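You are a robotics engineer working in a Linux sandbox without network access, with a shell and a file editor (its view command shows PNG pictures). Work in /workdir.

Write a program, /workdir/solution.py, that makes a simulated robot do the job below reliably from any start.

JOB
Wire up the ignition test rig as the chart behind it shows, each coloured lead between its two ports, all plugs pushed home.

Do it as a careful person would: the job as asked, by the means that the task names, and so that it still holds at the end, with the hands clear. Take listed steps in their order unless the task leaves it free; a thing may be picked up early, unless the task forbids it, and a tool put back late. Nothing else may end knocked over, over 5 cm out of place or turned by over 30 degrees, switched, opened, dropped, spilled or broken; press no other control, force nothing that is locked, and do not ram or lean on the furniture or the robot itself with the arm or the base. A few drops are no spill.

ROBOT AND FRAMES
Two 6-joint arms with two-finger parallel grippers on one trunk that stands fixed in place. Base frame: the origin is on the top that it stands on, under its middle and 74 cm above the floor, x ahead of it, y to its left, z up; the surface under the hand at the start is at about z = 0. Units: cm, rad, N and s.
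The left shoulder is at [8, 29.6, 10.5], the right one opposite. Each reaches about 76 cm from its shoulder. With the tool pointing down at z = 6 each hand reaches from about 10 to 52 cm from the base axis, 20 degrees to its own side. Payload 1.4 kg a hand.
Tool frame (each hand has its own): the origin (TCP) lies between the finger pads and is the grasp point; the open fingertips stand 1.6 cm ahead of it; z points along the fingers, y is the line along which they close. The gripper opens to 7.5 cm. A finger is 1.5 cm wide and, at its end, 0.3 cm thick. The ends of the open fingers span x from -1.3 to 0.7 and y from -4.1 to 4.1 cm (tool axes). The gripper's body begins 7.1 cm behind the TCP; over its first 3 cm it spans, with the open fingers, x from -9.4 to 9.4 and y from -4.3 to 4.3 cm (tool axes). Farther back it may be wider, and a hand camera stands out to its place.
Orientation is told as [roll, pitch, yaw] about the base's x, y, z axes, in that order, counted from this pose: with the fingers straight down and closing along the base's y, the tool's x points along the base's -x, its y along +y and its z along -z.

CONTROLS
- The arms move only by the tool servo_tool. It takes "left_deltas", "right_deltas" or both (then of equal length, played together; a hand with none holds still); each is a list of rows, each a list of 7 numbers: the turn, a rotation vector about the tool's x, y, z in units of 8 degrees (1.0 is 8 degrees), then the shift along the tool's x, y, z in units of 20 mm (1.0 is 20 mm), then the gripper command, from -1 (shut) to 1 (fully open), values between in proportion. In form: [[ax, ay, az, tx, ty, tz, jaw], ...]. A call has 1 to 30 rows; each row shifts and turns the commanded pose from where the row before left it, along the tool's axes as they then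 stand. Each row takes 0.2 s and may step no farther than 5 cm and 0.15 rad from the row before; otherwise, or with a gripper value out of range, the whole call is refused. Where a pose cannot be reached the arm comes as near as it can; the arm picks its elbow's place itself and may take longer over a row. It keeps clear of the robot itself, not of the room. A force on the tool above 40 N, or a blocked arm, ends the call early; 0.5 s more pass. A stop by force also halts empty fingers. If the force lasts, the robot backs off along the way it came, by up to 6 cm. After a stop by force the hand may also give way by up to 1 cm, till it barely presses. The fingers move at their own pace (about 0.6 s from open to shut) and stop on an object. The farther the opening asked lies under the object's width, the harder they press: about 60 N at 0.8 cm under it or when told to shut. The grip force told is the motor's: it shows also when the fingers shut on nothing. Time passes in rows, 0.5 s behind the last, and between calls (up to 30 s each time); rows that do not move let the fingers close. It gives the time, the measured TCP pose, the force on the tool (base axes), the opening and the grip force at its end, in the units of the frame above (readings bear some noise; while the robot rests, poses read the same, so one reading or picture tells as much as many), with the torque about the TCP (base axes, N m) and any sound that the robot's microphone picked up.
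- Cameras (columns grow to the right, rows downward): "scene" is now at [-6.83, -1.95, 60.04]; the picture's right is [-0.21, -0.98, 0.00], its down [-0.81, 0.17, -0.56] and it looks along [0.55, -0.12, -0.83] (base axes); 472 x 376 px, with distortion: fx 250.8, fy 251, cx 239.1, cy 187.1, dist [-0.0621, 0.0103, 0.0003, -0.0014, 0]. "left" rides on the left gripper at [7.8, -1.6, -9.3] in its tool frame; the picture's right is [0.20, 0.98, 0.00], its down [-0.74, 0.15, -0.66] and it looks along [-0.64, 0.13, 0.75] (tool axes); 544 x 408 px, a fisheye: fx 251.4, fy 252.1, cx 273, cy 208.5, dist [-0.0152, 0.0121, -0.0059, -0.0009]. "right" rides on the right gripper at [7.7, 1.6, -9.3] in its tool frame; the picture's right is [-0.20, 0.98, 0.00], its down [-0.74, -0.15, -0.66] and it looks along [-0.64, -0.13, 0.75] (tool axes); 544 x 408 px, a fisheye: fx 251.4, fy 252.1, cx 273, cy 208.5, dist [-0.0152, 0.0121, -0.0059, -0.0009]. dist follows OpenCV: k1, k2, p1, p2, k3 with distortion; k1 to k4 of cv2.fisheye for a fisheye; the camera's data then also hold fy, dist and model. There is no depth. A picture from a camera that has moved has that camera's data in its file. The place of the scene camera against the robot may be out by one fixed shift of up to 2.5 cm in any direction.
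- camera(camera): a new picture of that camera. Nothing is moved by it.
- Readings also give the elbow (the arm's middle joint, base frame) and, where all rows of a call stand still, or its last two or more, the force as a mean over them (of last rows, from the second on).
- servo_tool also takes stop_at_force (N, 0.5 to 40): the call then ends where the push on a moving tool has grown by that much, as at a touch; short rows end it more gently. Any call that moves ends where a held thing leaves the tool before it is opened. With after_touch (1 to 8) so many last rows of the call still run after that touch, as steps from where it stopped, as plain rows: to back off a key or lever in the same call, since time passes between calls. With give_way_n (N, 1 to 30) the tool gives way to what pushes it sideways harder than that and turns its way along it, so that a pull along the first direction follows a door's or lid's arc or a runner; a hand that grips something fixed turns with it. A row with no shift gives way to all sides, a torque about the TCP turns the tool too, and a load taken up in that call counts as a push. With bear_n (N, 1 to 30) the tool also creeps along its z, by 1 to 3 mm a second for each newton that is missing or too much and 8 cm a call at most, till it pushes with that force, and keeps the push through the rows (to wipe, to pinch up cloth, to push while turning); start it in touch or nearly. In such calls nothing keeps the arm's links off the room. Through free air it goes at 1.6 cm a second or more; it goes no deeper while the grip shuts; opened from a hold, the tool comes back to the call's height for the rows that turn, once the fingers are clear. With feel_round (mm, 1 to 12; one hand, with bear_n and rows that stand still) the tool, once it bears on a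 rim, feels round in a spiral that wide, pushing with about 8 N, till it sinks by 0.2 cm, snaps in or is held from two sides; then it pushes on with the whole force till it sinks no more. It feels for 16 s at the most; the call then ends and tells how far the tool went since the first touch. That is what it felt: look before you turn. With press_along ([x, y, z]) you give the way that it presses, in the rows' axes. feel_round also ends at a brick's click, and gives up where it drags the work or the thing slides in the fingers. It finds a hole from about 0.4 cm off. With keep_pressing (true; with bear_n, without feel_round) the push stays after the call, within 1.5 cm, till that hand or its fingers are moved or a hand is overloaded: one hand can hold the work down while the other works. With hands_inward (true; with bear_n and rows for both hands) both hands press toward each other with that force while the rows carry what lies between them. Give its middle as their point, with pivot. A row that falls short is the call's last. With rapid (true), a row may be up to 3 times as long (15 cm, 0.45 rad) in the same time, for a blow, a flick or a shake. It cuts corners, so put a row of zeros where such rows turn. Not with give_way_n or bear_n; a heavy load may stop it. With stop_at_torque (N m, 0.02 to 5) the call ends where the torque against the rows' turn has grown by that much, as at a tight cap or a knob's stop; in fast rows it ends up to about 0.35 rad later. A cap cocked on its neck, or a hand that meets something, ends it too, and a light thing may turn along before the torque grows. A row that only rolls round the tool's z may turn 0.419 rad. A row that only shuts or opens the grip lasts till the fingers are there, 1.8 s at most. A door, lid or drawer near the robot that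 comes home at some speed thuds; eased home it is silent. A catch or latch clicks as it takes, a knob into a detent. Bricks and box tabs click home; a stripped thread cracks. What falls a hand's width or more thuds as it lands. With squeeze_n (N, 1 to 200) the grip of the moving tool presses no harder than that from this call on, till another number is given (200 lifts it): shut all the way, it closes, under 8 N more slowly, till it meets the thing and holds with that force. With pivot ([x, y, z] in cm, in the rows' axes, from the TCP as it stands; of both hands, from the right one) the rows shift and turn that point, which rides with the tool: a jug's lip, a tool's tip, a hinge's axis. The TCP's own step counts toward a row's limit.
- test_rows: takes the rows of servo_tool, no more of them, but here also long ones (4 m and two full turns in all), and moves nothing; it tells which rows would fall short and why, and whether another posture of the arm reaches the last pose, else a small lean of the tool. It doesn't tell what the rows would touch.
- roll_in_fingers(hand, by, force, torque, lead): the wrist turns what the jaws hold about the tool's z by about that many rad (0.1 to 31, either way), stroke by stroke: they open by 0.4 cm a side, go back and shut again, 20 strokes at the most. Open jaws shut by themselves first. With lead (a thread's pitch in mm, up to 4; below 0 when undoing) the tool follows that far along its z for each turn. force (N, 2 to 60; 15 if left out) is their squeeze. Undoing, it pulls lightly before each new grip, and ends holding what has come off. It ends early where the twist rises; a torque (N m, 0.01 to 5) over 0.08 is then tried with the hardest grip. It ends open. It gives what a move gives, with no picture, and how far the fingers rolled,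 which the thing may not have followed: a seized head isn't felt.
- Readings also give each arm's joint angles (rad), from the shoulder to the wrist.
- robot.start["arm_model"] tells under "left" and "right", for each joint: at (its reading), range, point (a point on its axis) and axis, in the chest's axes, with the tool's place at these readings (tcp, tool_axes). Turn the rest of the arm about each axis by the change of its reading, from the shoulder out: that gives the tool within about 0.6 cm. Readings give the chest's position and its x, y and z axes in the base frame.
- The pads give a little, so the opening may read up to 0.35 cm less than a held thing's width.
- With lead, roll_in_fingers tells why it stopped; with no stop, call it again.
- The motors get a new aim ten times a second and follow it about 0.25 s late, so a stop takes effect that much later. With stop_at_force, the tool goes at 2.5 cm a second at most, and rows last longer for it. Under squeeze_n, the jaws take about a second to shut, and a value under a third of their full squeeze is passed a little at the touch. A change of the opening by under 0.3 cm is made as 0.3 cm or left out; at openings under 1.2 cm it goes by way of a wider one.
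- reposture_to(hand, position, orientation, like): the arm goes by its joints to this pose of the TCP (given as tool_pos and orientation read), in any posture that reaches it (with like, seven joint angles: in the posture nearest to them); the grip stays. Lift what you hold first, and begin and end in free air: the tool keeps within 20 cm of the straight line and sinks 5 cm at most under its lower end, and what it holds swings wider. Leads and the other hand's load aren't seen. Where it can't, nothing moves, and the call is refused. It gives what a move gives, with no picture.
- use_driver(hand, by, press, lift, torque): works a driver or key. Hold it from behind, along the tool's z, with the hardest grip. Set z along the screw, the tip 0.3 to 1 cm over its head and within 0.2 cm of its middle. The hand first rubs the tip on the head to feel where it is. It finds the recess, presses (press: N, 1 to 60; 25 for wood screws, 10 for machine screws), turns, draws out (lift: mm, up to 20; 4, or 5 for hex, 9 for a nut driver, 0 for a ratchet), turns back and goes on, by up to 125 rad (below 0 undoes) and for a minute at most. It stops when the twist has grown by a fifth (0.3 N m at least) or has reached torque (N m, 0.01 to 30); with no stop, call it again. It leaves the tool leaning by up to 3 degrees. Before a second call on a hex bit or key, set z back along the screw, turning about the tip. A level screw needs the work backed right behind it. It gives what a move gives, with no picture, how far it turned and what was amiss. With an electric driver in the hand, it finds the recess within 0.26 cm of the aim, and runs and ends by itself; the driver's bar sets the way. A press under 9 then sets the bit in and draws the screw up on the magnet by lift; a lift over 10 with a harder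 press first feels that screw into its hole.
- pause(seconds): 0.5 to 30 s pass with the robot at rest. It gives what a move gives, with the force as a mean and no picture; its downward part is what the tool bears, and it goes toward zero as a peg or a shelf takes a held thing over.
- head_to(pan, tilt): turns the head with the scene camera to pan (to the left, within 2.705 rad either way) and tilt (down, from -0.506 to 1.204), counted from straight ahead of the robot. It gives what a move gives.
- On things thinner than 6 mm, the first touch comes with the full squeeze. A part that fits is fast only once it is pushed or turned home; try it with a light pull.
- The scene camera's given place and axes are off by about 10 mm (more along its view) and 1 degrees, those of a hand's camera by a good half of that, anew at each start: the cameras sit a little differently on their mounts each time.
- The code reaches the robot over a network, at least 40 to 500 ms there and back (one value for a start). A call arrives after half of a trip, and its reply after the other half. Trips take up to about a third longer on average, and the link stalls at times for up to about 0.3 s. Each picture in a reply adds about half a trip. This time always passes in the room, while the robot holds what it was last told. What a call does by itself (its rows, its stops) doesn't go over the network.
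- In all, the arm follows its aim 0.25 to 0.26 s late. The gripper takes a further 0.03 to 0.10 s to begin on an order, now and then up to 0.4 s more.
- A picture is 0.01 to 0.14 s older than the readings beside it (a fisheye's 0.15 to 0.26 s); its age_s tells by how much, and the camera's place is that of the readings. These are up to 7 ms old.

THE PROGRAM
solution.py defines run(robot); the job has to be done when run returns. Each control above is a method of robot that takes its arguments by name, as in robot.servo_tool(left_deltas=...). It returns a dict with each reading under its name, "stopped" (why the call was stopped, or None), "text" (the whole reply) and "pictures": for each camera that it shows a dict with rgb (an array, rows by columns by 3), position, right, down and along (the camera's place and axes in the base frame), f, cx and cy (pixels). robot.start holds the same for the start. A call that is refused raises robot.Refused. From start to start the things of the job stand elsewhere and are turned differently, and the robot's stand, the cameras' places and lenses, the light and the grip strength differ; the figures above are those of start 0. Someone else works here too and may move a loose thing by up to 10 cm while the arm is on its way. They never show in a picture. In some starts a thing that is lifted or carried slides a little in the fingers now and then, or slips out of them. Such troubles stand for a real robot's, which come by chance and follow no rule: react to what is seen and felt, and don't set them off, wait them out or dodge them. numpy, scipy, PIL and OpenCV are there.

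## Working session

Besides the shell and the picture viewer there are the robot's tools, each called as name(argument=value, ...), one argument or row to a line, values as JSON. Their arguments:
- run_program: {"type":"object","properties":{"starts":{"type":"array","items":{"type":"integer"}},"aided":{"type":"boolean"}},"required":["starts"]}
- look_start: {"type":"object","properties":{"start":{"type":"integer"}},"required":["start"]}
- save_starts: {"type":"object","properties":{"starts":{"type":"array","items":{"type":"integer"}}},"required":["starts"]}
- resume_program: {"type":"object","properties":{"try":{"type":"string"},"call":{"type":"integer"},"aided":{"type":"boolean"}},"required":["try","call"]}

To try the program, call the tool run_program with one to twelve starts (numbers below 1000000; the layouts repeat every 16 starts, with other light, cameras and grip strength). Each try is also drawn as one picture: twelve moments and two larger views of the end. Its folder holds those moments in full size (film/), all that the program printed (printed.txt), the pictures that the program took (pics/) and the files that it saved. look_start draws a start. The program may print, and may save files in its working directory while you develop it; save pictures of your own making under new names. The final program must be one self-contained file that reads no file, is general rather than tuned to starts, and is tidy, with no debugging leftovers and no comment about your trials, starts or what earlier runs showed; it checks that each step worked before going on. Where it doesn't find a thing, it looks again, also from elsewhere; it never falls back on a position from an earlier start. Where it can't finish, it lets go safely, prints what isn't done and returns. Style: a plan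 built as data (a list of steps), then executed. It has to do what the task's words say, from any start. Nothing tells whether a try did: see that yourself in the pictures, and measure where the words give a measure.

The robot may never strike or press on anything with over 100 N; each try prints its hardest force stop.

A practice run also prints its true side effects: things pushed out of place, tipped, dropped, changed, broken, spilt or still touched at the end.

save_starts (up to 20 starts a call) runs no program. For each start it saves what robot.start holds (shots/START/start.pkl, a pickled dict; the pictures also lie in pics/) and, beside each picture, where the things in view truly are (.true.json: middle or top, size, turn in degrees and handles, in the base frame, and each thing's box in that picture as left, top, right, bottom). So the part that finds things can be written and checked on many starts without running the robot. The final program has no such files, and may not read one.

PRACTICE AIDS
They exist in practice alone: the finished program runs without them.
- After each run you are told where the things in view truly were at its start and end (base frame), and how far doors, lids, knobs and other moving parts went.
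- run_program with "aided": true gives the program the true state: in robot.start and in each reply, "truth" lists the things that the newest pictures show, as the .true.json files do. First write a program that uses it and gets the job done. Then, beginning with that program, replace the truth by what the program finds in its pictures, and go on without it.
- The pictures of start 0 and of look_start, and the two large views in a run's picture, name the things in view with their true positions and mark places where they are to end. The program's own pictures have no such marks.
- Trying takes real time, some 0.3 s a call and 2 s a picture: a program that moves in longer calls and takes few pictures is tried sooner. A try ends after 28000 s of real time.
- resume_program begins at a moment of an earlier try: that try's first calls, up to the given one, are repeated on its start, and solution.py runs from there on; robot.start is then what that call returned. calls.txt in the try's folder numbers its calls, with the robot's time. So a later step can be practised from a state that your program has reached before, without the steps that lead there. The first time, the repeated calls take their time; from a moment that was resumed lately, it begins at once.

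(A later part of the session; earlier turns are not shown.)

View /workdir/view/s.png

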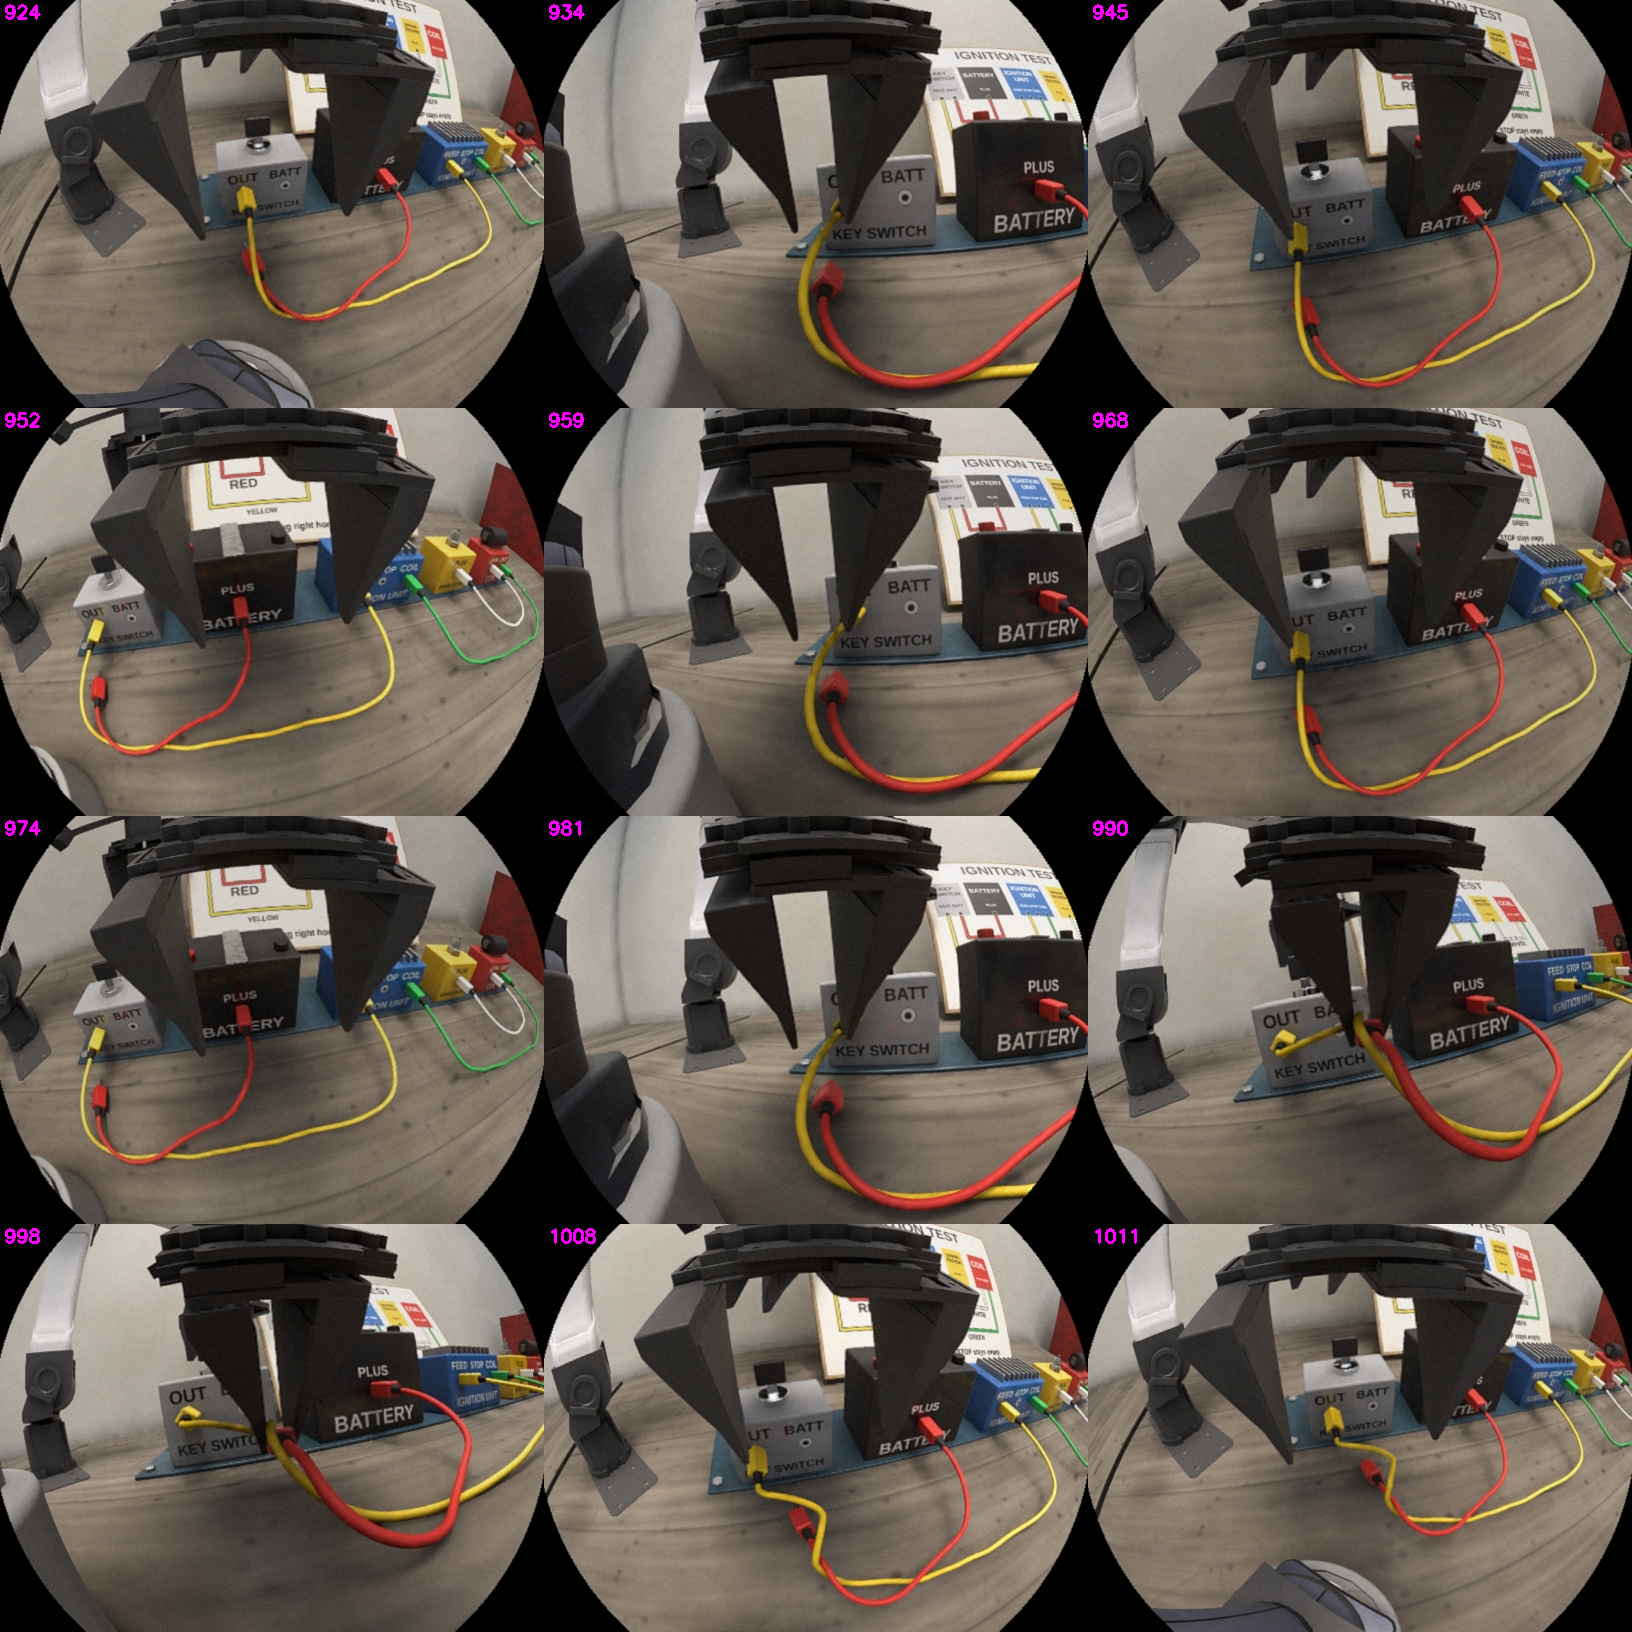

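```bash
cd /workdir; cat src/e_hand.py src/d_bear.py; cat dev/mk.sh
```

```text
# ---------------------------------------------------------------- the hand

IN_REACH = "every row is in reach"


def told_pose(reply):
    """The tool's pose as read, in the base frame."""
    turn = Rotation.from_euler("xyz", reply["right_orientation"]).as_matrix()
    return pose(reply["right_tool_pos"], turn_of(turn @ np.diag([-1.0, 1, -1])))


def clears_rig(hand, plugged):
    """Whether the fingers and the gripper stay off the modules and the plugs in some ports."""
    edges = [np.linspace([0.7 * end, side, 1.6], [8.5 * end, 3 * side, -7.1], 19)
             for end in (-1, 1) for side in (-1.5, 0, 1.5)]
    x, y, z = place(hand, np.vstack(edges)).T
    front = -0.3 if hand[2, 3] < 4 else 0.3
    hits = [(np.abs(x - each.middle) < each.width / 2 + 1) & (y > front) & (z < each.highest + 0.5)
            for each in MODULES]
    hits += [(np.abs(x - PORTS[port]) < 0.6) & (y > -3.6) & (z < PORT_HEIGHT + 0.6)
             for port in plugged]
    return not np.any(hits)


def approach(goal, start):
    """Poses that lead to a goal from a shift away."""
    return [shifted(goal, share * start) for share in (1, 0.75, 0.5, 0.25, 0)]


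class Hand:
    """The right hand, moved and watched in the rig frame."""

    TRAVEL_HEIGHT = 8.5
    CROSSING = stance(-5, -9, 11, 25)  # free on all sides, for ways that cannot be straight
    MOST_TRIM = np.repeat([0.9, 0.04], 3)  # of a command against its goal
    MOST_LAG = np.repeat([0.5, 0.025], 3)  # of the tool against its command, in free air

    def __init__(self, robot, bearings, plugged):
        self.robot, self.bearings, self.plugged = robot, bearings, plugged
        self.told = self.command = told_pose(robot.start)
        self.asked_opening, self.opening = WIDE, robot.start["right_opening"]
        self.error = np.zeros(6)  # of the bearings, where the hand looked last
        self.sag = np.zeros(3)  # from the tool to its command, where the hand settled last
        self.load = 0.0  # the force on the tool as read, in N
        self.snapped = False
        self.view = None  # the picture of the last look

    def where(self):
        return nudged(self.bearings.hand(self.told), self.error)

    def rows(self, commands, step):
        """The rows that lead through commanded poses in steps no longer than step."""
        rows = []
        for start, end in zip([self.command, *commands], commands):
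            change = inverse(start) @ end
            shift, turn = change[:3, 3], turn_of(change)
            count = 1 + int(max(np.linalg.norm(shift), 25 * np.linalg.norm(turn)) / step)
            for index in range(count):
                row = np.r_[turn / np.radians(8), shift @ pose(turn=turn * index / count)[:3, :3] / 2]
                rows.append([*map(float, row / count), 2 * self.asked_opening / WIDE - 1])
        return rows

    def servo(self, rows, **options):
        """Run rows, and tell whether the tool stopped at a touch that was asked for."""
        try:
            reply = self.robot.servo_tool(right_deltas=rows, **options)
        except self.robot.Refused as refusal:
            self.command = self.told
            raise Trouble("a move was refused") from refusal
        self.told, self.opening = told_pose(reply), reply["right_opening"]
        self.load = np.linalg.norm(reply["right_wrist_force"])
        self.snapped |= "snap" in str(reply.get("heard"))
        touched = "lies on the row's line" in reply["text"]
        if (reply["stopped"] and not touched) or "out of reach" in reply["text"]:
            self.command = self.told
            note("STOP", [l for l in reply["text"].split("\n") if "stopped" in l or "reach" in l])  #D
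            raise Trouble("the arm was stopped")
        return touched

    def play(self, commands, step=3.0, rest=2):
        """Run through commanded poses and rest for some rows."""
        rows = self.rows([*commands, *[commands[-1]] * rest], step)
        for first in range(0, len(rows), 30):
            self.servo(rows[first:first + 30])
        self.command = commands[-1]

    def catch_up(self):
        """Forget what the arm could not follow of the command, as the robot does without a word."""
        lag = difference(self.command, self.told)
        if np.any(np.abs(lag) > self.MOST_LAG): note("   LAG", lag[:3], np.degrees(lag[3:]))  #D
        self.command = nudged(self.told, np.clip(lag, -self.MOST_LAG, self.MOST_LAG))

    def set_opening(self, opening, shift=(0, 0, 0)):
        self.asked_opening = opening
        self.play([shifted(self.command, shift)], rest=4)

    def reaches(self, goal):
        return (clears_rig(goal, self.plugged)
                and self.bearings.arm.solve(self.bearings.reading(goal))[1] > 0.02)

    def above(self, low):
        """A pose lifted to the height of travel, and drawn off the rig and toward the crossing."""
        shift = 2 * unit((self.CROSSING - low)[:3, 3] * [1, 1, 0]) * (low[2, 3] < self.TRAVEL_HEIGHT - 1)
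        shift[1:] = min(shift[1], -6 - low[1, 3]), max(self.TRAVEL_HEIGHT - low[2, 3], 0)
        return shifted(low, shift)

    def verdict(self, commands):
        """What the robot tells of a way through commanded poses, without moving."""
        rows = next(rows for step in 2 * 1.3 ** np.arange(20)
                    if len(rows := self.rows(commands, step)) <= 30)
        return self.robot.test_rows(right_deltas=rows)["text"]

    def slide(self, goal):
        """Go straight to a pose nearby, if the arm can, and can rise from there."""
        commands = [self.bearings.reading(each) for each in (goal, self.above(goal))]
        if not self.reaches(goal) or IN_REACH not in self.verdict(commands):
            return False
        self.play(commands[:1], 1.0, 0)
        return True

    def travel(self, goal, *onward):
        """Go over the things on the bench to a pose, if the arm can, and can go on through the
        poses onward with room to spare."""
        if not all(self.reaches(each) for each in (goal, *onward)):
            return False
        leaving, arriving = self.above(self.where()), self.above(goal)
        spare = [shifted(each, (side, -0.6, -1)) for each in onward[::-2] for side in (-0.6, 0.6)]
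        for way in ([leaving, arriving, goal], [leaving, self.CROSSING, arriving, goal]):
            commands = [self.bearings.reading(each) for each in (*way, *onward, *spare)]
            verdict = self.verdict(commands)
            if IN_REACH in verdict:
                self.error = np.zeros(6)
                self.play(commands[:len(way)], 2.0 if self.asked_opening == SHUT else 3.5)
                self.catch_up()
                return True
            if "no clear posture" in verdict:
                break
        return False

    def rise(self):
        """Lift the hand along the planes of its pads, and then to the height of travel."""
        here = self.where()
        if here[2, 3] < self.TRAVEL_HEIGHT - 1:
            self.steer(shifted(here, 2 * unit(UP - here[2, 1] * here[:3, 1])))
        if apart(self.above(self.where()), self.where()) > 0.5:
            self.steer(self.above(self.where()), 3)

    def come_free(self):
        """Head for the crossing, as far as the arm gets."""
        for move in (self.rise, lambda: self.play([self.bearings.reading(self.CROSSING)])):
            with suppress(Trouble):
                move()
        self.catch_up()

    def steer(self, goal, step=1.5):
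        """Move by what is missing to a pose nearby."""
        aim = nudged(self.bearings.hand(self.command), difference(goal, self.where()))
        trim = np.clip(difference(aim, goal) + self.error, -self.MOST_TRIM, self.MOST_TRIM)
        self.play([self.bearings.reading(nudged(goal, trim - self.error))], step)

    def settle(self, goal, tolerance, weights=(1, 1, 1)):
        """Steer in free air till the joints' friction leaves no more than tolerance."""
        for _ in range(6):
            self.steer(goal)
            e = difference(self.where(), goal); t = difference(self.command, self.told)  #D
            note("      settle", e[:3], np.degrees(e[3:]), "trim", t[:3])  #D
            if np.linalg.norm(difference(goal, self.where())[:3] * weights) < tolerance:
                break
        self.sag = difference(self.command, self.told)[:3]

    def touch_down(self, height):
        """Sink till the hand rests lightly at about a height, and tell how far above it that is.
        The joints' friction can pass for a touch, so one that comes early is tried harder."""
        left = np.inf
        for force in (4, 8, 12, 16):
            end = shifted(self.command, (height - 0.5 - self.where()[2, 3]) * UP)
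            if self.servo(self.rows([end], 0.2)[:30], stop_at_force=force):
                end[2, 3] = self.told[2, 3]
            self.command = end
            self.catch_up()
            before, left = left, self.where()[2, 3] - height
            note("      touch", force, left, str(LAST["stopped"])[:18])  #D
            if left < 0.42 or (before - left < 0.1 and force > 8):
                break
        relief = self.told[2, 3] + self.sag[2] + 0.08 - self.command[2, 3]
        self.play([shifted(self.command, relief * UP)])
        return left

    def push(self, goal, force, offsets):
        """Press toward the rig with a force, in line with a pose but for offsets across and up.
        A little of the force goes downward, which eases the wrist."""
        commands, vector = [], self.bearings.rig()[:3, :3] @ (force * (AHEAD - 0.12 * UP))
        for across, up in offsets:
            aim = shifted(goal, (across, self.where()[1, 3] - goal[1, 3], up))
            reading = self.bearings.reading(nudged(aim, -self.error))
            commands += [shifted(self.bearings.arm.pushing(reading, vector), self.sag)] * 3
        self.play(commands, 1.5, 0)
        e = difference(self.where(), goal); note("   push", force, self.snapped, e[:3], np.degrees(e[3:]), self.opening, LAST.get("right_wrist_force"))  #D

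    def picture(self):
        view = View(self.robot.camera(camera="right")["pictures"]["right"])
        self.told = view.told @ inverse(self.bearings.told_mount)
        self.bearings.expect(view)
        return view

    def look(self):
        """A picture with its pose; what it tells of the hand's place is kept."""
        view = self.view = self.picture()
        seen = self.bearings.fix(view)
        self.error = difference(view.pose @ inverse(self.bearings.mount), self.bearings.hand(self.told))
        note("   look", len(seen), self.error[:3], np.degrees(self.error[3:]))  #D
        return view

class Bearings:
    """Where the right hand truly is in the rig frame, learnt from what its camera sees of the rig.

    The values are the rig's place and turn in the base frame, the errors of the six joint readings
    and the camera's error against the tool as read."""

    SPREAD = np.r_[5, 5, 0.2, np.radians([0.5, 0.7, 0.7, 1.5, 1.5, 2]), [0.7] * 3, np.radians([3] * 3)]
    PLAY = np.r_[[0.12] * 3, np.radians([0.3] * 3)]  # of the camera, from one picture to the next
    BLUR = 0.3  # px

    def __init__(self, arm, rig, mount):
        self.arm, self.told_mount, self.mount = arm, mount, mount
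        self.prior = np.r_[rig[:2, 3], turn_of(rig)[2], np.zeros(12)]
        self.values = self.prior.copy()
        self.marks = [ring_mark(port) for port in PORTS]
        self.records = []

    def rig(self, values=None):
        x, y, turn = (self.values if values is None else values)[:3]
        return pose((x, y, 0), (0, 0, turn))

    def camera(self, told, jacobian, values):
        """The camera's pose in the rig frame for a pose of the tool as read."""
        tool = nudged(told, jacobian @ values[3:9])
        return inverse(self.rig(values)) @ tool @ pose(values[9:12], values[12:15]) @ self.told_mount

    def jacobian(self, told):
        return self.arm.forward(self.arm.solve(told)[0])[1]

    def hand(self, told):
        """The hand's true pose in the rig frame for a pose of the tool as read."""
        return self.camera(told, self.jacobian(told), self.values) @ inverse(self.mount)

    def reading(self, hand):
        """The pose of the tool as read for a true pose of the hand in the rig frame."""
        told = self.rig() @ hand
        for _ in range(3):
            told = told @ inverse(self.hand(told)) @ hand
        return told

    def expect(self, view):
        """Give a picture of the hand's camera the pose that the readings suggest."""
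        told = view.told @ inverse(self.told_mount)
        view.pose = self.camera(told, self.jacobian(told), self.values)

    def fix(self, view, reach=0.8, looseness=1.0):
        """Correct a picture's pose by the marks that it shows, and give those that agree."""
        seen = [(mark.point, find_mark(view, mark, reach)) for mark in self.marks]
        seen = [(point, pixel) for point, pixel in seen if pixel is not None]
        while seen:
            points, pixels = map(np.array, zip(*seen))

            def errors(change):
                gaps = view.pixels(points, nudged(view.pose, change)) - pixels
                return np.r_[gaps.ravel() / self.BLUR, change / self.PLAY / looseness]

            result = optimize.least_squares(errors, np.zeros(6), x_scale=self.PLAY, loss="soft_l1",
                                            f_scale=2)
            misfits = np.linalg.norm(result.fun[:-6].reshape(-1, 2), axis=1) * self.BLUR
            if misfits.max() < 1.2:
                view.pose = nudged(view.pose, result.x)
                break
            del seen[misfits.argmax()]
        return seen

    def learn(self, view, seen):
        """Add the marks seen in a picture to what is known, and fit the values anew."""
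        points, pixels = map(np.array, zip(*seen))
        sway = np.array([(view.pixels(points, nudged(view.pose, change)) - view.pixels(points)).ravel()
                         for change in np.diag(self.PLAY)])
        scatter = np.linalg.cholesky(sway.T @ sway + self.BLUR ** 2 * np.eye(pixels.size))
        told = view.told @ inverse(self.told_mount)
        self.records.append((view, told, self.jacobian(told), points, pixels, inverse(scatter)))

        def errors(values):
            gaps = []
            for view, told, jacobian, points, pixels, weights in self.records:
                camera = self.camera(told, jacobian, values)
                gaps.append(weights @ (view.pixels(points, camera) - pixels).ravel())
            return np.concatenate(gaps + [(values - self.prior) / self.SPREAD])

        self.values = optimize.least_squares(errors, self.values, x_scale=self.SPREAD).x

#!/bin/bash
# mk.sh [dev|final] [extra file]
cd /workdir/src; cat [a-z]_*.py ../dev/debug.py $2 > /workdir/dev/sol.py
if [ "$1" = dev ]; then cp /workdir/dev/sol.py /workdir/solution.py; fi
if [ "$1" = final ]; then cat [a-z]_*.py | grep -v '#D$' > /workdir/solution.py; fi
```

```bash
cd /workdir; cat src/b_view.py; ls dev; cat dev/sm.py; cat dev/dbg*.py 2>/dev/null | head -80
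```

```text
# ---------------------------------------------------------------- pictures

class View:
    """A picture with its lens. told is the camera's pose as read, in the base frame, and pose
    the best estimate of it in the rig frame."""

    def __init__(self, picture):
        self.fisheye = picture["model"] == "fisheye"
        self.focal = np.array([picture["f"], picture["fy"]])
        self.centre = np.array([picture["cx"], picture["cy"]])
        self.dist = np.array(picture["dist"])
        axes = np.array([picture["right"], picture["down"], picture["along"]]).T
        self.told = pose(picture["position"], turn_of(axes))
        self.pose = self.told
        rgb = picture["rgb"].astype(np.float32)
        plain = rgb[(np.ptp(rgb, axis=2) < 0.3 * rgb.max(2)) & (rgb.min(2) > 50)]
        self.rgb = rgb / (np.median(plain, axis=0) if len(plain) else np.float32(128))
        self.layers = {}

    def lens(self, local):
        """The pixels of points in the camera's frame."""
        k, across = self.dist, np.hypot(local[..., 0], local[..., 1]) + 1e-9
        if self.fisheye:
            angle = np.arctan2(across, local[..., 2])
            square = np.minimum(angle, 1.3) ** 2
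            radius = angle * (1 + square * (k[0] + square * (k[1] + square * (k[2] + square * k[3]))))
        else:
            radius = across / np.maximum(local[..., 2], across / 2)
            radius = radius * (1 + radius ** 2 * (k[0] + radius ** 2 * k[1]))
        return local[..., :2] * (radius / across)[..., None] * self.focal + self.centre

    def pixels(self, points, camera=None):
        camera = self.pose if camera is None else camera
        return self.lens((points - camera[:3, 3]) @ camera[:3, :3])

    def shows(self, points, margin=0):
        """Whether points lie within the picture."""
        pixels, size = self.pixels(points), np.array(self.rgb.shape[1::-1])
        inside = np.all((pixels > margin) & (pixels < size - 1 - margin), -1)
        reach = size[0] / 2 - 6 - margin if self.fisheye else np.inf
        return inside & (np.linalg.norm(pixels - size / 2, axis=-1) < reach)

    def layer(self, colour):
        """How strongly each pixel has a colour, in units of the picture's usual brightness."""
        if colour not in self.layers:
            red, green, blue = np.moveaxis(self.rgb, 2, 0)
            self.layers[colour] = {
                "red": lambda: red - np.maximum(green, blue) - 0.5 * np.abs(green - blue),
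                "yellow": lambda: np.minimum(red, green) - blue - 0.5 * np.abs(red - green),
                "green": lambda: green - np.maximum(red, blue),
                "blue": lambda: blue - 0.7 * red - 0.3 * green,
                "white": lambda: self.rgb.min(2),
                "bright": lambda: self.rgb.max(2),
            }[colour]()
        return self.layers[colour]


def sample(image, pixels, outside=0.0):
    """An image's values at pixels that need not be whole."""
    return ndimage.map_coordinates(image, [pixels[..., 1], pixels[..., 0]], order=1, cval=outside)


def peak(values):
    """The index of the highest value along the last axis, refined by a parabola."""
    index = np.clip(values.argmax(-1), 1, values.shape[-1] - 2)[..., None]
    low, mid, high = (np.take_along_axis(values, index + i, -1)[..., 0] for i in (-1, 0, 1))
    return index[..., 0] + np.clip((high - low) / np.maximum(4 * mid - 2 * (low + high), 1e-9), -1, 1)


def outline(half, rounding, eyes, count):
    """Where a rounded box ends as seen from each of some eyes, in the box's frame: count points
    on each edge, their outward normals and weights, which are zero for edges that don't bound it."""
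    corners, along = [], []
    for axis in range(3):
        spans = [[-1.0, 1.0]] * 3
        spans[axis] = (np.arange(count) + 0.5) * 2 / count - 1
        corners.append(grid(*spans))
        along.append(np.tile(np.eye(3)[axis], (4 * count, 1)))
    corners, along = np.vstack(corners), np.vstack(along)
    inner, sides = corners * (half - rounding), np.sign(corners) * (1 - along)
    sight = unit(eyes[:, None] - inner)
    facing = sight * sides
    bounding = (facing.max(-1) > 0) & (facing.min(-1) < 0)
    normals = np.cross(along, sight)
    weights = bounding * np.linalg.norm(normals, axis=-1) * (along @ half)
    normals = unit(normals) * np.sign(np.sum(normals * sides, -1, keepdims=True))
    return inner + rounding * normals, normals, weights / weights.sum(1, keepdims=True)


def looked_up(view, image, cameras, points):
    """An image's values at points, for many poses of the camera among these points."""
    return sample(image, view.lens((points - cameras[:, None, :3, 3]) @ cameras[:, :3, :3]))


def rig_likeness(view):
    """A function that tells, for many poses of the camera, how well the rig's colours match."""
    bright = view.layer("bright")
    maps = {colour: np.clip(4 * view.layer(colour) / (bright + 0.2) - 0.5, 0, 1)
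            for colour in ("red", "yellow", "blue")}
    maps["paper"] = np.clip(4 * view.layer("white") - 5, 0, 1)
    maps = {colour: cv2.GaussianBlur(image, (0, 0), 2) for colour, image in maps.items()}
    bench = grid(np.linspace(-32, 32, 12), [-3.0, -6.0], 0)

    def likeness(cameras):
        total = -2 * looked_up(view, maps["paper"], cameras, bench).mean(1)
        for module in MODULES[2:]:
            half = np.array([module.width, MODULE_DEPTH, module.top - PLATE]) / 2
            middle = np.array([module.middle, half[1], PLATE + half[2]])
            points, normals, weights = outline(half, 0.2, cameras[:, :3, 3] - middle, 3)
            for offset, gain in ((-2.0, 0.5), (-0.7, 0.5), (0.7, -0.5)):
                probes = middle + points + offset * normals
                values = looked_up(view, maps[module.colour], cameras, probes)
                total += gain * np.sum(weights * values, 1)
        return total
    return likeness


def poses(values):
    """Many poses from rows of a position and a rotation vector."""
    result = np.tile(np.eye(4), (len(values), 1, 1))
    result[:, :3, :3] = Rotation.from_rotvec(values[:, 3:6]).as_matrix()
    result[:, :3, 3] = values[:, :3]
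    return result


def spot_rig(view):
    """The rig's rough pose in the base frame from its colours alone, or None."""
    likeness = rig_likeness(view)

    def score(values):
        full = np.zeros((len(values), 6))
        full[:, [0, 1, 5]] = values
        return likeness(inverse(poses(full)) @ view.told)

    trials = grid(np.arange(10, 70, 3.0), np.arange(-50, 50, 3.0), np.radians(np.arange(-135, 45, 9)))
    starts = trials[np.argsort(-score(trials))[:5]]
    best, value = max((climb(score, start, [2, 2, 0.1], 8, 120) for start in starts),
                      key=lambda found: found[1])
    note("rig", best, value)  #D
    return pose([*best[:2], 0], [0, 0, best[2]]) if value > 0.9 else None


def match_colours(view):
    """The camera's pose in the rig frame, from the rig's colours and a rough view.pose."""
    likeness, spread = rig_likeness(view), np.array([2.5, 2.5, 1.0, 0.05, 0.05, 0.07])

    def score(values):
        cameras = poses(values)
        cameras[:, :3, :3] = cameras[:, :3, :3] @ view.pose[:3, :3]
        cameras[:, :3, 3] += view.pose[:3, 3]
        return likeness(cameras) - 0.01 * np.sum(np.square(values / spread), 1)

    return nudged(view.pose, climb(score, np.zeros(6), spread, 20, 400)[0])


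FACE_STEP = 0.05
Mark = namedtuple("Mark", "point pattern")


def face_patch(view, point, half_width, half_height):
    """The modules' fronts around a point as seen from straight ahead, with rows running up."""
    x, z = (FACE_STEP * np.arange(-half, half + 1) for half in (half_width, half_height))
    points = point + grid(z, x, 0)[:, [1, 2, 0]].reshape(len(z), len(x), 3)
    return sample(view.layer("white"), view.pixels(points)).astype(np.float32)


def port_point(port):
    return np.array([PORTS[port], 0, PORT_HEIGHT])


def ring_mark(port):
    """A port as a mark: a bright ring around a dark hole."""
    radius = np.hypot(*np.mgrid[-13:14, -13:14]) * FACE_STEP
    front = 0.7 if port.startswith("KEY") else 0.15
    pattern = np.select([radius < 0.24, radius < 0.54], [0.0, 1.0], front).astype(np.float32)
    return Mark(port_point(port), cv2.GaussianBlur(pattern, (0, 0), 2))


def label_marks(view, module):
    """Pieces of the name that is printed low on a module, as marks."""
    count = int(module.width // 2.4)
    points = grid(module.middle + 2.2 * (np.arange(count) - (count - 1) / 2), 0, LABEL_HEIGHT)
    marks = [Mark(point, face_patch(view, point, 24, 15)) for point in points if view.shows(point, 25)]
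    strokes = [np.abs(np.diff(mark.pattern)).mean() for mark in marks]
    return [mark for mark, amount in zip(marks, strokes) if amount > 0.3 * max(strokes)]


def find_mark(view, mark, reach):
    """The pixel of a mark within reach of where it is expected, or None."""
    sight = mark.point - view.pose[:3, 3]
    if sight[1] < 0.45 * np.linalg.norm(sight) or sight @ sight > 60 * sight[1]:
        return None
    margin = int(reach / FACE_STEP)
    half_height, half_width = np.array(mark.pattern.shape) // 2
    patch = face_patch(view, mark.point, half_width + margin, half_height + margin)
    scores = cv2.matchTemplate(patch, mark.pattern, cv2.TM_CCOEFF_NORMED)
    row, column = np.unravel_index(scores.argmax(), scores.shape)
    if not 0.75 < scores[row, column] <= 1 or min(row, column) == 0 or max(row, column) == 2 * margin:
        return None
    shift = np.array([peak(scores[row]) - margin, 0, peak(scores[:, column]) - margin])
    return view.pixels(mark.point + FACE_STEP * shift)

al.py
allplugs.py
ba.py
ba_003_start0.pkl
cam.py
cases.py
cg.py
cg2.py
cg3.py
cr.py
cr2.py
crop.py
data.py
debug.py
e1.py
e2.py
e3.py
e4.py
e5.py
e6.py
e7.py
e8.py
e9.py
explib.py
h1.py
h2.py
h3.py
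h4.py
l1.py
lay.py
mk.sh
mkres.py
rp.py
sheet.py
sm.py
sol.py
start0.py
t1.py
t2.py
t3.py
t4.py
t5.py
t6.py
t7.py
t8.py
t9.py
v1.py
v2.py
v3.py
v4.py
v5.py
v6.py
w1.py
w2.py
w3.py
x1.py
x2.py
x3.py
x4.py
x5.py
x6.py
y1.py
z1.py
z2.py
import sys,re,glob
for d in sorted(sum([glob.glob(f'/workdir/runs/{a}') for a in sys.argv[1:]],[]),key=lambda d:(d.split('/')[-1][:3],int(d.split('start')[1]))):
    out=[]; pre=[]; cur=None; last=None
    for l in open(d+'/notes.txt'):
        w=l.split()
        if len(w)<2: continue
        if w[1]=='INSPECT':
            key=w[2][0]+':'+w[4]
            if key!=cur: out.append('\n   '+key if w[-1]=='None' or cur is None or 1 else key); cur=key
            if w[-1]!='None': out.append('gap='+w[-1])
        elif w[1]=='PICK': out.append('@%s pick(%s)'%(w[0],re.sub(r'\.\d+|[\[\]]','',' '.join(w[3:])).replace(' grip 40 0 0','').replace('  ',' ')))
        elif w[1]=='TROUBLE': out.append('!%s:%s'%(w[0],' '.join(w[2:])))
        elif w[1]=='STOP': out.append('STOP'+' '.join(w[2:])[20:110])
        elif w[1]=='LAY': out.append('lay(%s,%s)'%(w[2],w[3]))
        elif w[1]=='CARRY' and w[2]!='0': out.append('roll'+w[2])
        elif w[1]=='REGRIP': out.append('regrip'+w[2]+'/'+w[3])
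        elif w[1]=='ORDER' and w[2] in ('green','yellow'): pre.append(w[2]+'-first')
        elif w[1]=='BLOCKED': out.append('blocked')
        elif w[1] in('FLANKED','DRAG'): out.append(w[1].lower())
        elif w[1]=='probe': out.append('p')
        elif w[1]=='push':
            if w[3]=='True' and last!='True': out.append('snap'+w[2])
            last=w[3]
    lines=' '.join(out).split('\n')
    clean=[re.fullmatch(r'\s*\w:\w+ (@\d+ pick\([-\d ]+\) p snap(\d+) )?gap=(-?0.[01]\d)\s*',x) for x in lines[1:]]
    print(d.split('/')[-1],*pre,'clean:',' '.join('%s/%s'%(m[2],m[3]) for m in clean if m and m[2]))
    for x,m in zip(lines[1:],clean):
        if not m: print(x[:600])
```

```bash
cd /workdir/dev; cat debug.py; cat t1.py; cat t3.py; cat mkres.py; ./mk.sh dev; md5sum ../solution.py; df -h /workdir | tail -1; du -sh ../runs
```

```text
# ---- dev only
import pickle as _pk, traceback as _tb, time as _time
NOTES=[]; LAST={}; LOG=[]; EXTRA=[]
def _f(x):
    if isinstance(x,(float,np.floating)): return '%.2f'%x
    if isinstance(x,(np.ndarray,list)) and len(x) and isinstance(x[0],(float,np.floating)): return '['+' '.join('%.2f'%v for v in x)+']'
    return str(x)
def note(*a): NOTES.append('%4d '%(len(LOG)-1)+' '.join(_f(x) for x in a))
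def note_plug(colour,plug,job):
    rig=job.bearings.rig(); tr=[t for t in LOG[-1][2].get('truth') or [] if t['name']==colour+' plug']
    s=''
    if tr:
        c=place(plug,0.2*AHEAD); t=min(tr,key=lambda t:np.linalg.norm(place(inverse(rig),t['centre'])-c))
        s=['truth',place(inverse(rig),t['centre']),t['yaw'],t['tilt']]
    EXTRA.append((len(LOG)-1,colour,plug,job.held))
    note('   plug',plug[:3,3],np.degrees(turn_of(plug)),*s)
class _Log:
    def __init__(s,robot):
        s.r=robot; LOG.append(('start',{},robot.start)); s.start=robot.start; s.Refused=robot.Refused
    def __getattr__(s,name):
        def f(**kw):
            rep=getattr(s.r,name)(**kw); LOG.append((name,kw,rep))
            if 'right_tool_pos' in rep: LAST.update(rep)
            return rep
        return f
_print=print
def print(*a):
    if ' to ' in str(a[0]) and not str(a[0]).startswith('Not'): return
    _print(*a)
_run=run; _Job=Job.__init__; JOBS=[]
def _init(self,robot): _Job(self,robot); JOBS.append(self)
Job.__init__=_init
def run(robot):
    t=_time.time()
    try: _run(_Log(robot))
    except Exception: print(_tb.format_exc()[-900:])
    finally:
        print('calls',len(LOG),'pics',sum(n=='camera' for n,_,_ in LOG),'clock',LAST.get('clock'),'real %.0f'%(_time.time()-t),'troubles',sum('TROUBLE' in n for n in NOTES))
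        open('notes.txt','w').write('\n'.join(NOTES)+'\n')
        b=JOBS[0].bearings
        _pk.dump((LOG,EXTRA,b and dict(values=b.values,mount=b.mount,told_mount=b.told_mount,marks=[tuple(m) for m in b.marks])),open('log.pkl','wb'))
import sys
from rp import *
R=Replay(sys.argv[1])
for i in eval(sys.argv[2]):
    n,kw,rep=R.L[i]
    if n=='camera': print(i,'camera'); continue
    rows=kw.get('right_deltas')
    s=''
    if 'right_tool_pos' in rep:
        h=R.B.hand(told_pose(rep)); e=Rotation.from_matrix(h[:3,:3]@np.linalg.inv(stance(0,0,0,0)[:3,:3])).as_euler('xyz',degrees=True)
        s=f"{h[:3,3]} {e.round(0)} q={np.array(rep['right_joint angles'])[[0,1,3,4,5,6]]}"
    t=[l for l in rep['text'].split('\n') if not any(l.startswith(k) for k in ('left_','right_','clock','chest','head'))]
    print(i,n,len(rows) if rows else '',{k:v for k,v in kw.items() if k!='right_deltas'},s,' | '.join(t)[:int(sys.argv[3]) if len(sys.argv)>3 else 200])
import sys
from rp import *
ims=[];lab=[]
for a in sys.argv[1:]:
    run,ids=a.split(':'); R=Replay(run)
    for i in map(int,ids.split(',')):
        while R.L[i][0]!='camera': i+=1
        v=R.view(i); ims.append(show(v)[::-1,::-1][60:,20:-20].copy()); lab.append(run.split('start')[1]+':%d'%i)
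sheet(ims,min(3,len(ims)),'s.png',lab)
# mkres.py RUN 'connected list' 'plan expr' -> x6.py (resume with the learnt state embedded)
import sys,pickle,base64,zlib
L,X,b=pickle.load(open(f'/workdir/runs/{sys.argv[1]}/log.pkl','rb'))
st={k:L[0][2][k] for k in('arm_model','chest position')}
blob=base64.b64encode(zlib.compress(pickle.dumps((st,b)))).decode()
open('x6.py','w').write(f'''
import base64,zlib
def _restore(job):
    st,b=_pk.loads(zlib.decompress(base64.b64decode("{blob}")))
    B=job.bearings=Bearings(Kinematics(st),np.eye(4),b['told_mount']); B.values=b['values']; B.mount=b['mount']; B.marks=[Mark(*m) for m in b['marks']]
    job.robot.start=job.robot.pause(seconds=0.5); LOG[0][2].update(st)
    job.connected|=set({sys.argv[2]})
    job.hand=Hand(job.robot,B,job.connected)
def _drag(job,colour,port):
    job.inspect(colour,port)
    try: job.drag_clear(job.find(colour,port),'forced')
    except Trouble as t: note('TROUBLE',t)
def make_plan(): return [(_restore,)]+{sys.argv[3]}
''')
7bab9383c869d605cd8c8f178f61867f  ../solution.py
/dev/vda        252G  9.6G   72G  12% /
7.3G	../runs
```

run_program(
  starts=[1013,37,53,69,40,42,43,44],
  aided=true,
)

```text
start 1013: the program ran to its end; ended at 921 s after 602 calls; force stops 0; side effects: none; picture: runs/027_start1013/film.png
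truly, at the start (base frame, cm): red lead middle [10.3, -9.5, 0.3]; red plug middle [10.2, 0.2, 0.6], turned -55.0 degrees; red plug middle [20.1, -12.1, 0.6], turned -53.0 degrees; yellow lead middle [14.8, -17.8, 0.3]; yellow plug middle [21.2, -2.2, 0.6], turned -78.0 degrees; yellow plug middle [27.3, -30.2, 0.6], turned -84.0 degrees; green lead middle [40.4, -39.1, 0.2]; green plug middle [32.4, -23.3, 0.6], turned -33.0 degrees; green plug middle [56.8, -39.0, 0.6], turned -33.0 degrees; white lead middle [40.1, -33.0, 0.3]; white plug middle [40.4, -23.0, 0.6], turned -55.0 degrees; white plug middle [49.5, -36.2, 0.6], turned -55.0 degrees
truly, at the end (base frame, cm): red lead middle [16.9, -2.2, 3.3]; red plug middle [17.9, 6.6, 4.2], turned -46.0 degrees; red plug middle [25.8, -1.2, 4.2], turned -44.0 degrees; yellow lead middle [19.2, -7.2, 1.7]; yellow plug middle [15.1, 9.5, 4.2], turned -45.0 degrees; yellow plug middle [34.4, -9.8, 4.2], turned -45.0 degrees; green lead middle [42.7, -31.6, 1.8]; green plug middle [39.7, -15.1, 4.2], turned -45.0 degrees; green plug middle [57.9, -33.3, 4.2], turned -45.0 degrees; white lead middle [46.3, -31.6, 3.4]; white plug middle [47.3, -22.7, 4.2], turned -45.0 degrees; white plug middle [55.1, -30.5, 4.2], turned -44.0 degrees
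All leads are connected.
calls 603 pics 117 clock 921.2 real 1380 troubles 2

start 37: the program ran to its end; ended at 1068 s after 663 calls; force stops 0; side effects: none; picture: runs/027_start37/film.png
truly, at the start (base frame, cm): red lead middle [10.3, -9.5, 0.3]; red plug middle [10.2, 0.2, 0.6], turned -55.0 degrees; red plug middle [20.1, -12.1, 0.6], turned -53.0 degrees; yellow lead middle [14.9, -17.7, 0.3]; yellow plug middle [21.2, -2.1, 0.6], turned -79.0 degrees; yellow plug middle [27.3, -30.2, 0.6], turned -84.0 degrees; green lead middle [40.4, -39.1, 0.2]; green plug middle [32.4, -23.3, 0.6], turned -33.0 degrees; green plug middle [56.8, -39.0, 0.6], turned -33.0 degrees; white lead middle [40.1, -33.0, 0.3]; white plug middle [40.4, -23.0, 0.6], turned -55.0 degrees; white plug middle [49.5, -36.2, 0.6], turned -55.0 degrees
truly, at the end (base frame, cm): red lead middle [16.9, -2.1, 3.2]; red plug middle [17.9, 6.7, 4.2], turned -46.0 degrees; red plug middle [25.7, -1.1, 4.2], turned -45.0 degrees; yellow lead middle [18.1, -6.3, 1.8]; yellow plug middle [15.1, 9.5, 4.2], turned -45.0 degrees; yellow plug middle [34.4, -9.8, 4.2], turned -45.0 degrees; green lead middle [42.7, -31.6, 1.9]; green plug middle [39.7, -15.1, 4.2], turned -45.0 degrees; green plug middle [57.9, -33.3, 4.2], turned -45.0 degrees; white lead middle [46.3, -31.6, 3.3]; white plug middle [47.3, -22.7, 4.2], turned -45.0 degrees; white plug middle [55.1, -30.5, 4.2], turned -45.0 degrees
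All leads are connected.
calls 664 pics 134 clock 1068.1 real 1489 troubles 3

start 53: the program ran to its end; ended at 1228 s after 778 calls; force stops 0; side effects: none; picture: runs/027_start53/film.png
truly, at the start (base frame, cm): red lead middle [10.3, -9.5, 0.3]; red plug middle [10.2, 0.2, 0.6], turned -55.0 degrees; red plug middle [20.1, -12.1, 0.6], turned -53.0 degrees; yellow lead middle [14.9, -17.7, 0.3]; yellow plug middle [21.2, -2.1, 0.6], turned -79.0 degrees; yellow plug middle [27.3, -30.2, 0.6], turned -84.0 degrees; green lead middle [40.4, -39.1, 0.2]; green plug middle [32.4, -23.3, 0.6], turned -33.0 degrees; green plug middle [56.8, -39.0, 0.6], turned -33.0 degrees; white lead middle [40.1, -33.0, 0.3]; white plug middle [40.4, -23.0, 0.6], turned -55.0 degrees; white plug middle [49.5, -36.2, 0.6], turned -55.0 degrees
truly, at the end (base frame, cm): red lead middle [16.9, -2.2, 3.2]; red plug middle [17.9, 6.7, 4.2], turned -46.0 degrees; red plug middle [25.7, -1.1, 4.2], turned -45.0 degrees; yellow lead middle [18.1, -6.4, 1.9]; yellow plug middle [15.1, 9.5, 4.2], turned -45.0 degrees; yellow plug middle [34.4, -9.8, 4.2], turned -45.0 degrees; green lead middle [42.7, -31.6, 1.8]; green plug middle [39.7, -15.1, 4.2], turned -45.0 degrees; green plug middle [57.9, -33.3, 4.2], turned -45.0 degrees; white lead middle [46.3, -31.6, 3.3]; white plug middle [47.3, -22.7, 4.2], turned -45.0 degrees; white plug middle [55.1, -30.5, 4.2], turned -44.0 degrees
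All leads are connected.
calls 779 pics 141 clock 1228.1 real 1717 troubles 3

start 69: the program ran to its end; ended at 865 s after 610 calls; force stops 0; side effects: none; picture: runs/027_start69/film.png
truly, at the start (base frame, cm): red lead middle [10.3, -9.5, 0.3]; red plug middle [10.2, 0.2, 0.6], turned -55.0 degrees; red plug middle [20.1, -12.1, 0.6], turned -53.0 degrees; yellow lead middle [14.8, -17.8, 0.3]; yellow plug middle [21.2, -2.2, 0.6], turned -78.0 degrees; yellow plug middle [27.3, -30.2, 0.6], turned -84.0 degrees; green lead middle [40.4, -39.1, 0.2]; green plug middle [32.4, -23.3, 0.6], turned -33.0 degrees; green plug middle [56.8, -39.0, 0.6], turned -33.0 degrees; white lead middle [40.1, -33.0, 0.3]; white plug middle [40.4, -23.0, 0.6], turned -55.0 degrees; white plug middle [49.5, -36.2, 0.6], turned -55.0 degrees
truly, at the end (base frame, cm): red lead middle [17.0, -2.2, 3.0]; red plug middle [17.9, 6.7, 4.2], turned -46.0 degrees; red plug middle [25.7, -1.1, 4.2], turned -45.0 degrees; yellow lead middle [19.8, -2.1, 4.4]; yellow plug middle [15.1, 9.5, 4.2], turned -45.0 degrees; yellow plug middle [34.3, -9.7, 4.2], turned -47.0 degrees; green lead middle [42.7, -31.6, 1.8]; green plug middle [39.7, -15.1, 4.2], turned -45.0 degrees; green plug middle [57.9, -33.3, 4.2], turned -45.0 degrees; white lead middle [46.3, -31.6, 3.4]; white plug middle [47.3, -22.7, 4.2], turned -45.0 degrees; white plug middle [55.1, -30.5, 4.2], turned -44.0 degrees
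All leads are connected.
calls 611 pics 127 clock 865.0 real 1336 troubles 2

start 40: the program ran to its end; ended at 868 s after 525 calls; force stops 0; side effects: none; picture: runs/027_start40/film.png
truly, at the start (base frame, cm): red lead middle [21.3, -27.7, 0.3]; red plug middle [16.0, -19.3, 0.6], turned -21.0 degrees; red plug middle [30.9, -25.1, 0.6], turned -21.0 degrees; yellow lead middle [15.3, -10.6, 0.2]; yellow plug middle [11.4, 6.1, 0.6], turned -45.0 degrees; yellow plug middle [32.0, -14.3, 0.6], turned -45.0 degrees; green lead middle [42.8, -40.6, 0.2]; green plug middle [37.2, -24.5, 0.6], turned -39.0 degrees; green plug middle [59.8, -42.7, 0.6], turned -39.0 degrees; white lead middle [42.8, -38.5, 0.3]; white plug middle [38.3, -29.7, 0.6], turned -26.0 degrees; white plug middle [52.6, -36.8, 0.6], turned -26.0 degrees
truly, at the end (base frame, cm): red lead middle [20.4, -5.7, 3.3]; red plug middle [21.5, 3.1, 4.2], turned -46.0 degrees; red plug middle [29.3, -4.7, 4.2], turned -45.0 degrees; yellow lead middle [21.7, -10.3, 1.8]; yellow plug middle [18.7, 5.9, 4.2], turned -45.0 degrees; yellow plug middle [37.9, -13.3, 4.2], turned -45.0 degrees; green lead middle [45.5, -34.6, 1.8]; green plug middle [43.3, -18.7, 4.2], turned -45.0 degrees; green plug middle [61.4, -36.8, 4.2], turned -45.0 degrees; white lead middle [49.8, -35.1, 3.3]; white plug middle [50.8, -26.2, 4.2], turned -45.0 degrees; white plug middle [58.6, -34.0, 4.2], turned -44.0 degrees
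All leads are connected.
calls 526 pics 107 clock 868.3 real 1214 troubles 0

start 42: the program ran to its end; ended at 716 s after 530 calls; force stops 0; side effects: none; picture: runs/027_start42/film.png
truly, at the start (base frame, cm): red lead middle [18.2, -23.0, 0.4]; red plug middle [20.0, -13.1, 0.7], turned -63.0 degrees; red plug middle [27.2, -27.6, 0.6], turned -65.0 degrees; yellow lead middle [17.7, -14.1, 0.2]; yellow plug middle [16.1, 2.9, 0.6], turned -53.0 degrees; yellow plug middle [33.7, -20.1, 0.6], turned -52.0 degrees; green lead middle [43.3, -38.9, 0.2]; green plug middle [38.2, -22.6, 0.6], turned -40.0 degrees; green plug middle [60.3, -41.4, 0.6], turned -40.0 degrees; white lead middle [42.2, -36.3, 0.3]; white plug middle [39.6, -26.7, 0.6], turned -38.0 degrees; white plug middle [52.1, -36.6, 0.6], turned -38.0 degrees
truly, at the end (base frame, cm): red lead middle [20.4, -5.7, 3.3]; red plug middle [21.4, 3.1, 4.2], turned -46.0 degrees; red plug middle [29.3, -4.7, 4.2], turned -45.0 degrees; yellow lead middle [21.7, -10.3, 1.8]; yellow plug middle [18.7, 5.9, 4.2], turned -45.0 degrees; yellow plug middle [37.9, -13.3, 4.2], turned -45.0 degrees; green lead middle [45.5, -34.6, 1.8]; green plug middle [43.3, -18.7, 4.2], turned -45.0 degrees; green plug middle [61.4, -36.9, 4.2], turned -45.0 degrees; white lead middle [49.8, -35.1, 3.3]; white plug middle [50.8, -26.2, 4.2], turned -45.0 degrees; white plug middle [58.6, -34.0, 4.2], turned -44.0 degrees
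All leads are connected.
calls 531 pics 101 clock 715.9 real 1067 troubles 1

start 43: the program ran to its end; ended at 673 s after 484 calls; force stops 0; side effects: none; picture: runs/027_start43/film.png
truly, at the start (base frame, cm): red lead middle [21.1, -14.5, 0.3]; red plug middle [17.5, -5.2, 0.6], turned -32.0 degrees; red plug middle [31.1, -13.7, 0.6], turned -32.0 degrees; yellow lead middle [17.9, -15.1, 0.2]; yellow plug middle [13.4, 1.4, 0.6], turned -43.0 degrees; yellow plug middle [34.6, -18.4, 0.6], turned -43.0 degrees; green lead middle [45.1, -45.5, 0.2]; green plug middle [38.3, -29.8, 0.6], turned -35.0 degrees; white lead middle [47.7, -40.2, 0.3]; white plug middle [44.3, -30.9, 0.6], turned -34.0 degrees; white plug middle [57.6, -39.7, 0.6], turned -34.0 degrees
truly, at the end (base frame, cm): red lead middle [20.4, -5.7, 3.4]; red plug middle [21.5, 3.1, 4.2], turned -46.0 degrees; red plug middle [29.3, -4.7, 4.2], turned -45.0 degrees; yellow lead middle [21.7, -10.3, 1.8]; yellow plug middle [18.7, 5.9, 4.2], turned -45.0 degrees; yellow plug middle [37.9, -13.3, 4.2], turned -45.0 degrees; green lead middle [45.5, -34.6, 1.8]; green plug middle [43.3, -18.7, 4.2], turned -45.0 degrees; green plug middle [61.4, -36.9, 4.2], turned -45.0 degrees; white lead middle [49.8, -35.1, 3.3]; white plug middle [50.8, -26.2, 4.2], turned -45.0 degrees; white plug middle [58.6, -34.0, 4.2], turned -44.0 degrees
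All leads are connected.
calls 485 pics 99 clock 673.4 real 999 troubles 0

start 44: the program ran to its end; ended at 805 s after 474 calls; force stops 0; side effects: none; picture: runs/027_start44/film.png
truly, at the start (base frame, cm): red lead middle [18.2, -20.5, 0.4]; red plug middle [23.1, -11.8, 0.6], turned -83.0 degrees; red plug middle [25.1, -27.4, 0.6], turned -80.0 degrees; yellow lead middle [18.9, -18.4, 0.2]; yellow plug middle [12.1, -2.3, 0.6], turned -31.0 degrees; yellow plug middle [35.9, -18.7, 0.6], turned -35.0 degrees; green lead middle [37.3, -41.6, 0.2]; green plug middle [35.3, -24.6, 0.6], turned -51.0 degrees; green plug middle [53.5, -47.2, 0.6], turned -51.0 degrees; white lead middle [41.8, -39.9, 0.3]; white plug middle [38.0, -30.7, 0.6], turned -31.0 degrees; white plug middle [51.7, -38.9, 0.6], turned -31.0 degrees
truly, at the end (base frame, cm): red lead middle [20.4, -5.7, 3.4]; red plug middle [21.5, 3.1, 4.2], turned -46.0 degrees; red plug middle [29.3, -4.7, 4.2], turned -45.0 degrees; yellow lead middle [21.7, -10.3, 1.8]; yellow plug middle [18.7, 5.9, 4.2], turned -45.0 degrees; yellow plug middle [37.9, -13.3, 4.2], turned -45.0 degrees; green lead middle [45.5, -34.6, 1.9]; green plug middle [43.3, -18.7, 4.2], turned -45.0 degrees; green plug middle [61.4, -36.8, 4.2], turned -45.0 degrees; white lead middle [49.8, -35.1, 3.4]; white plug middle [50.8, -26.2, 4.2], turned -45.0 degrees; white plug middle [58.6, -34.0, 4.2], turned -44.0 degrees
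All leads are connected.
calls 475 pics 94 clock 805.1 real 1109 troubles 0
```

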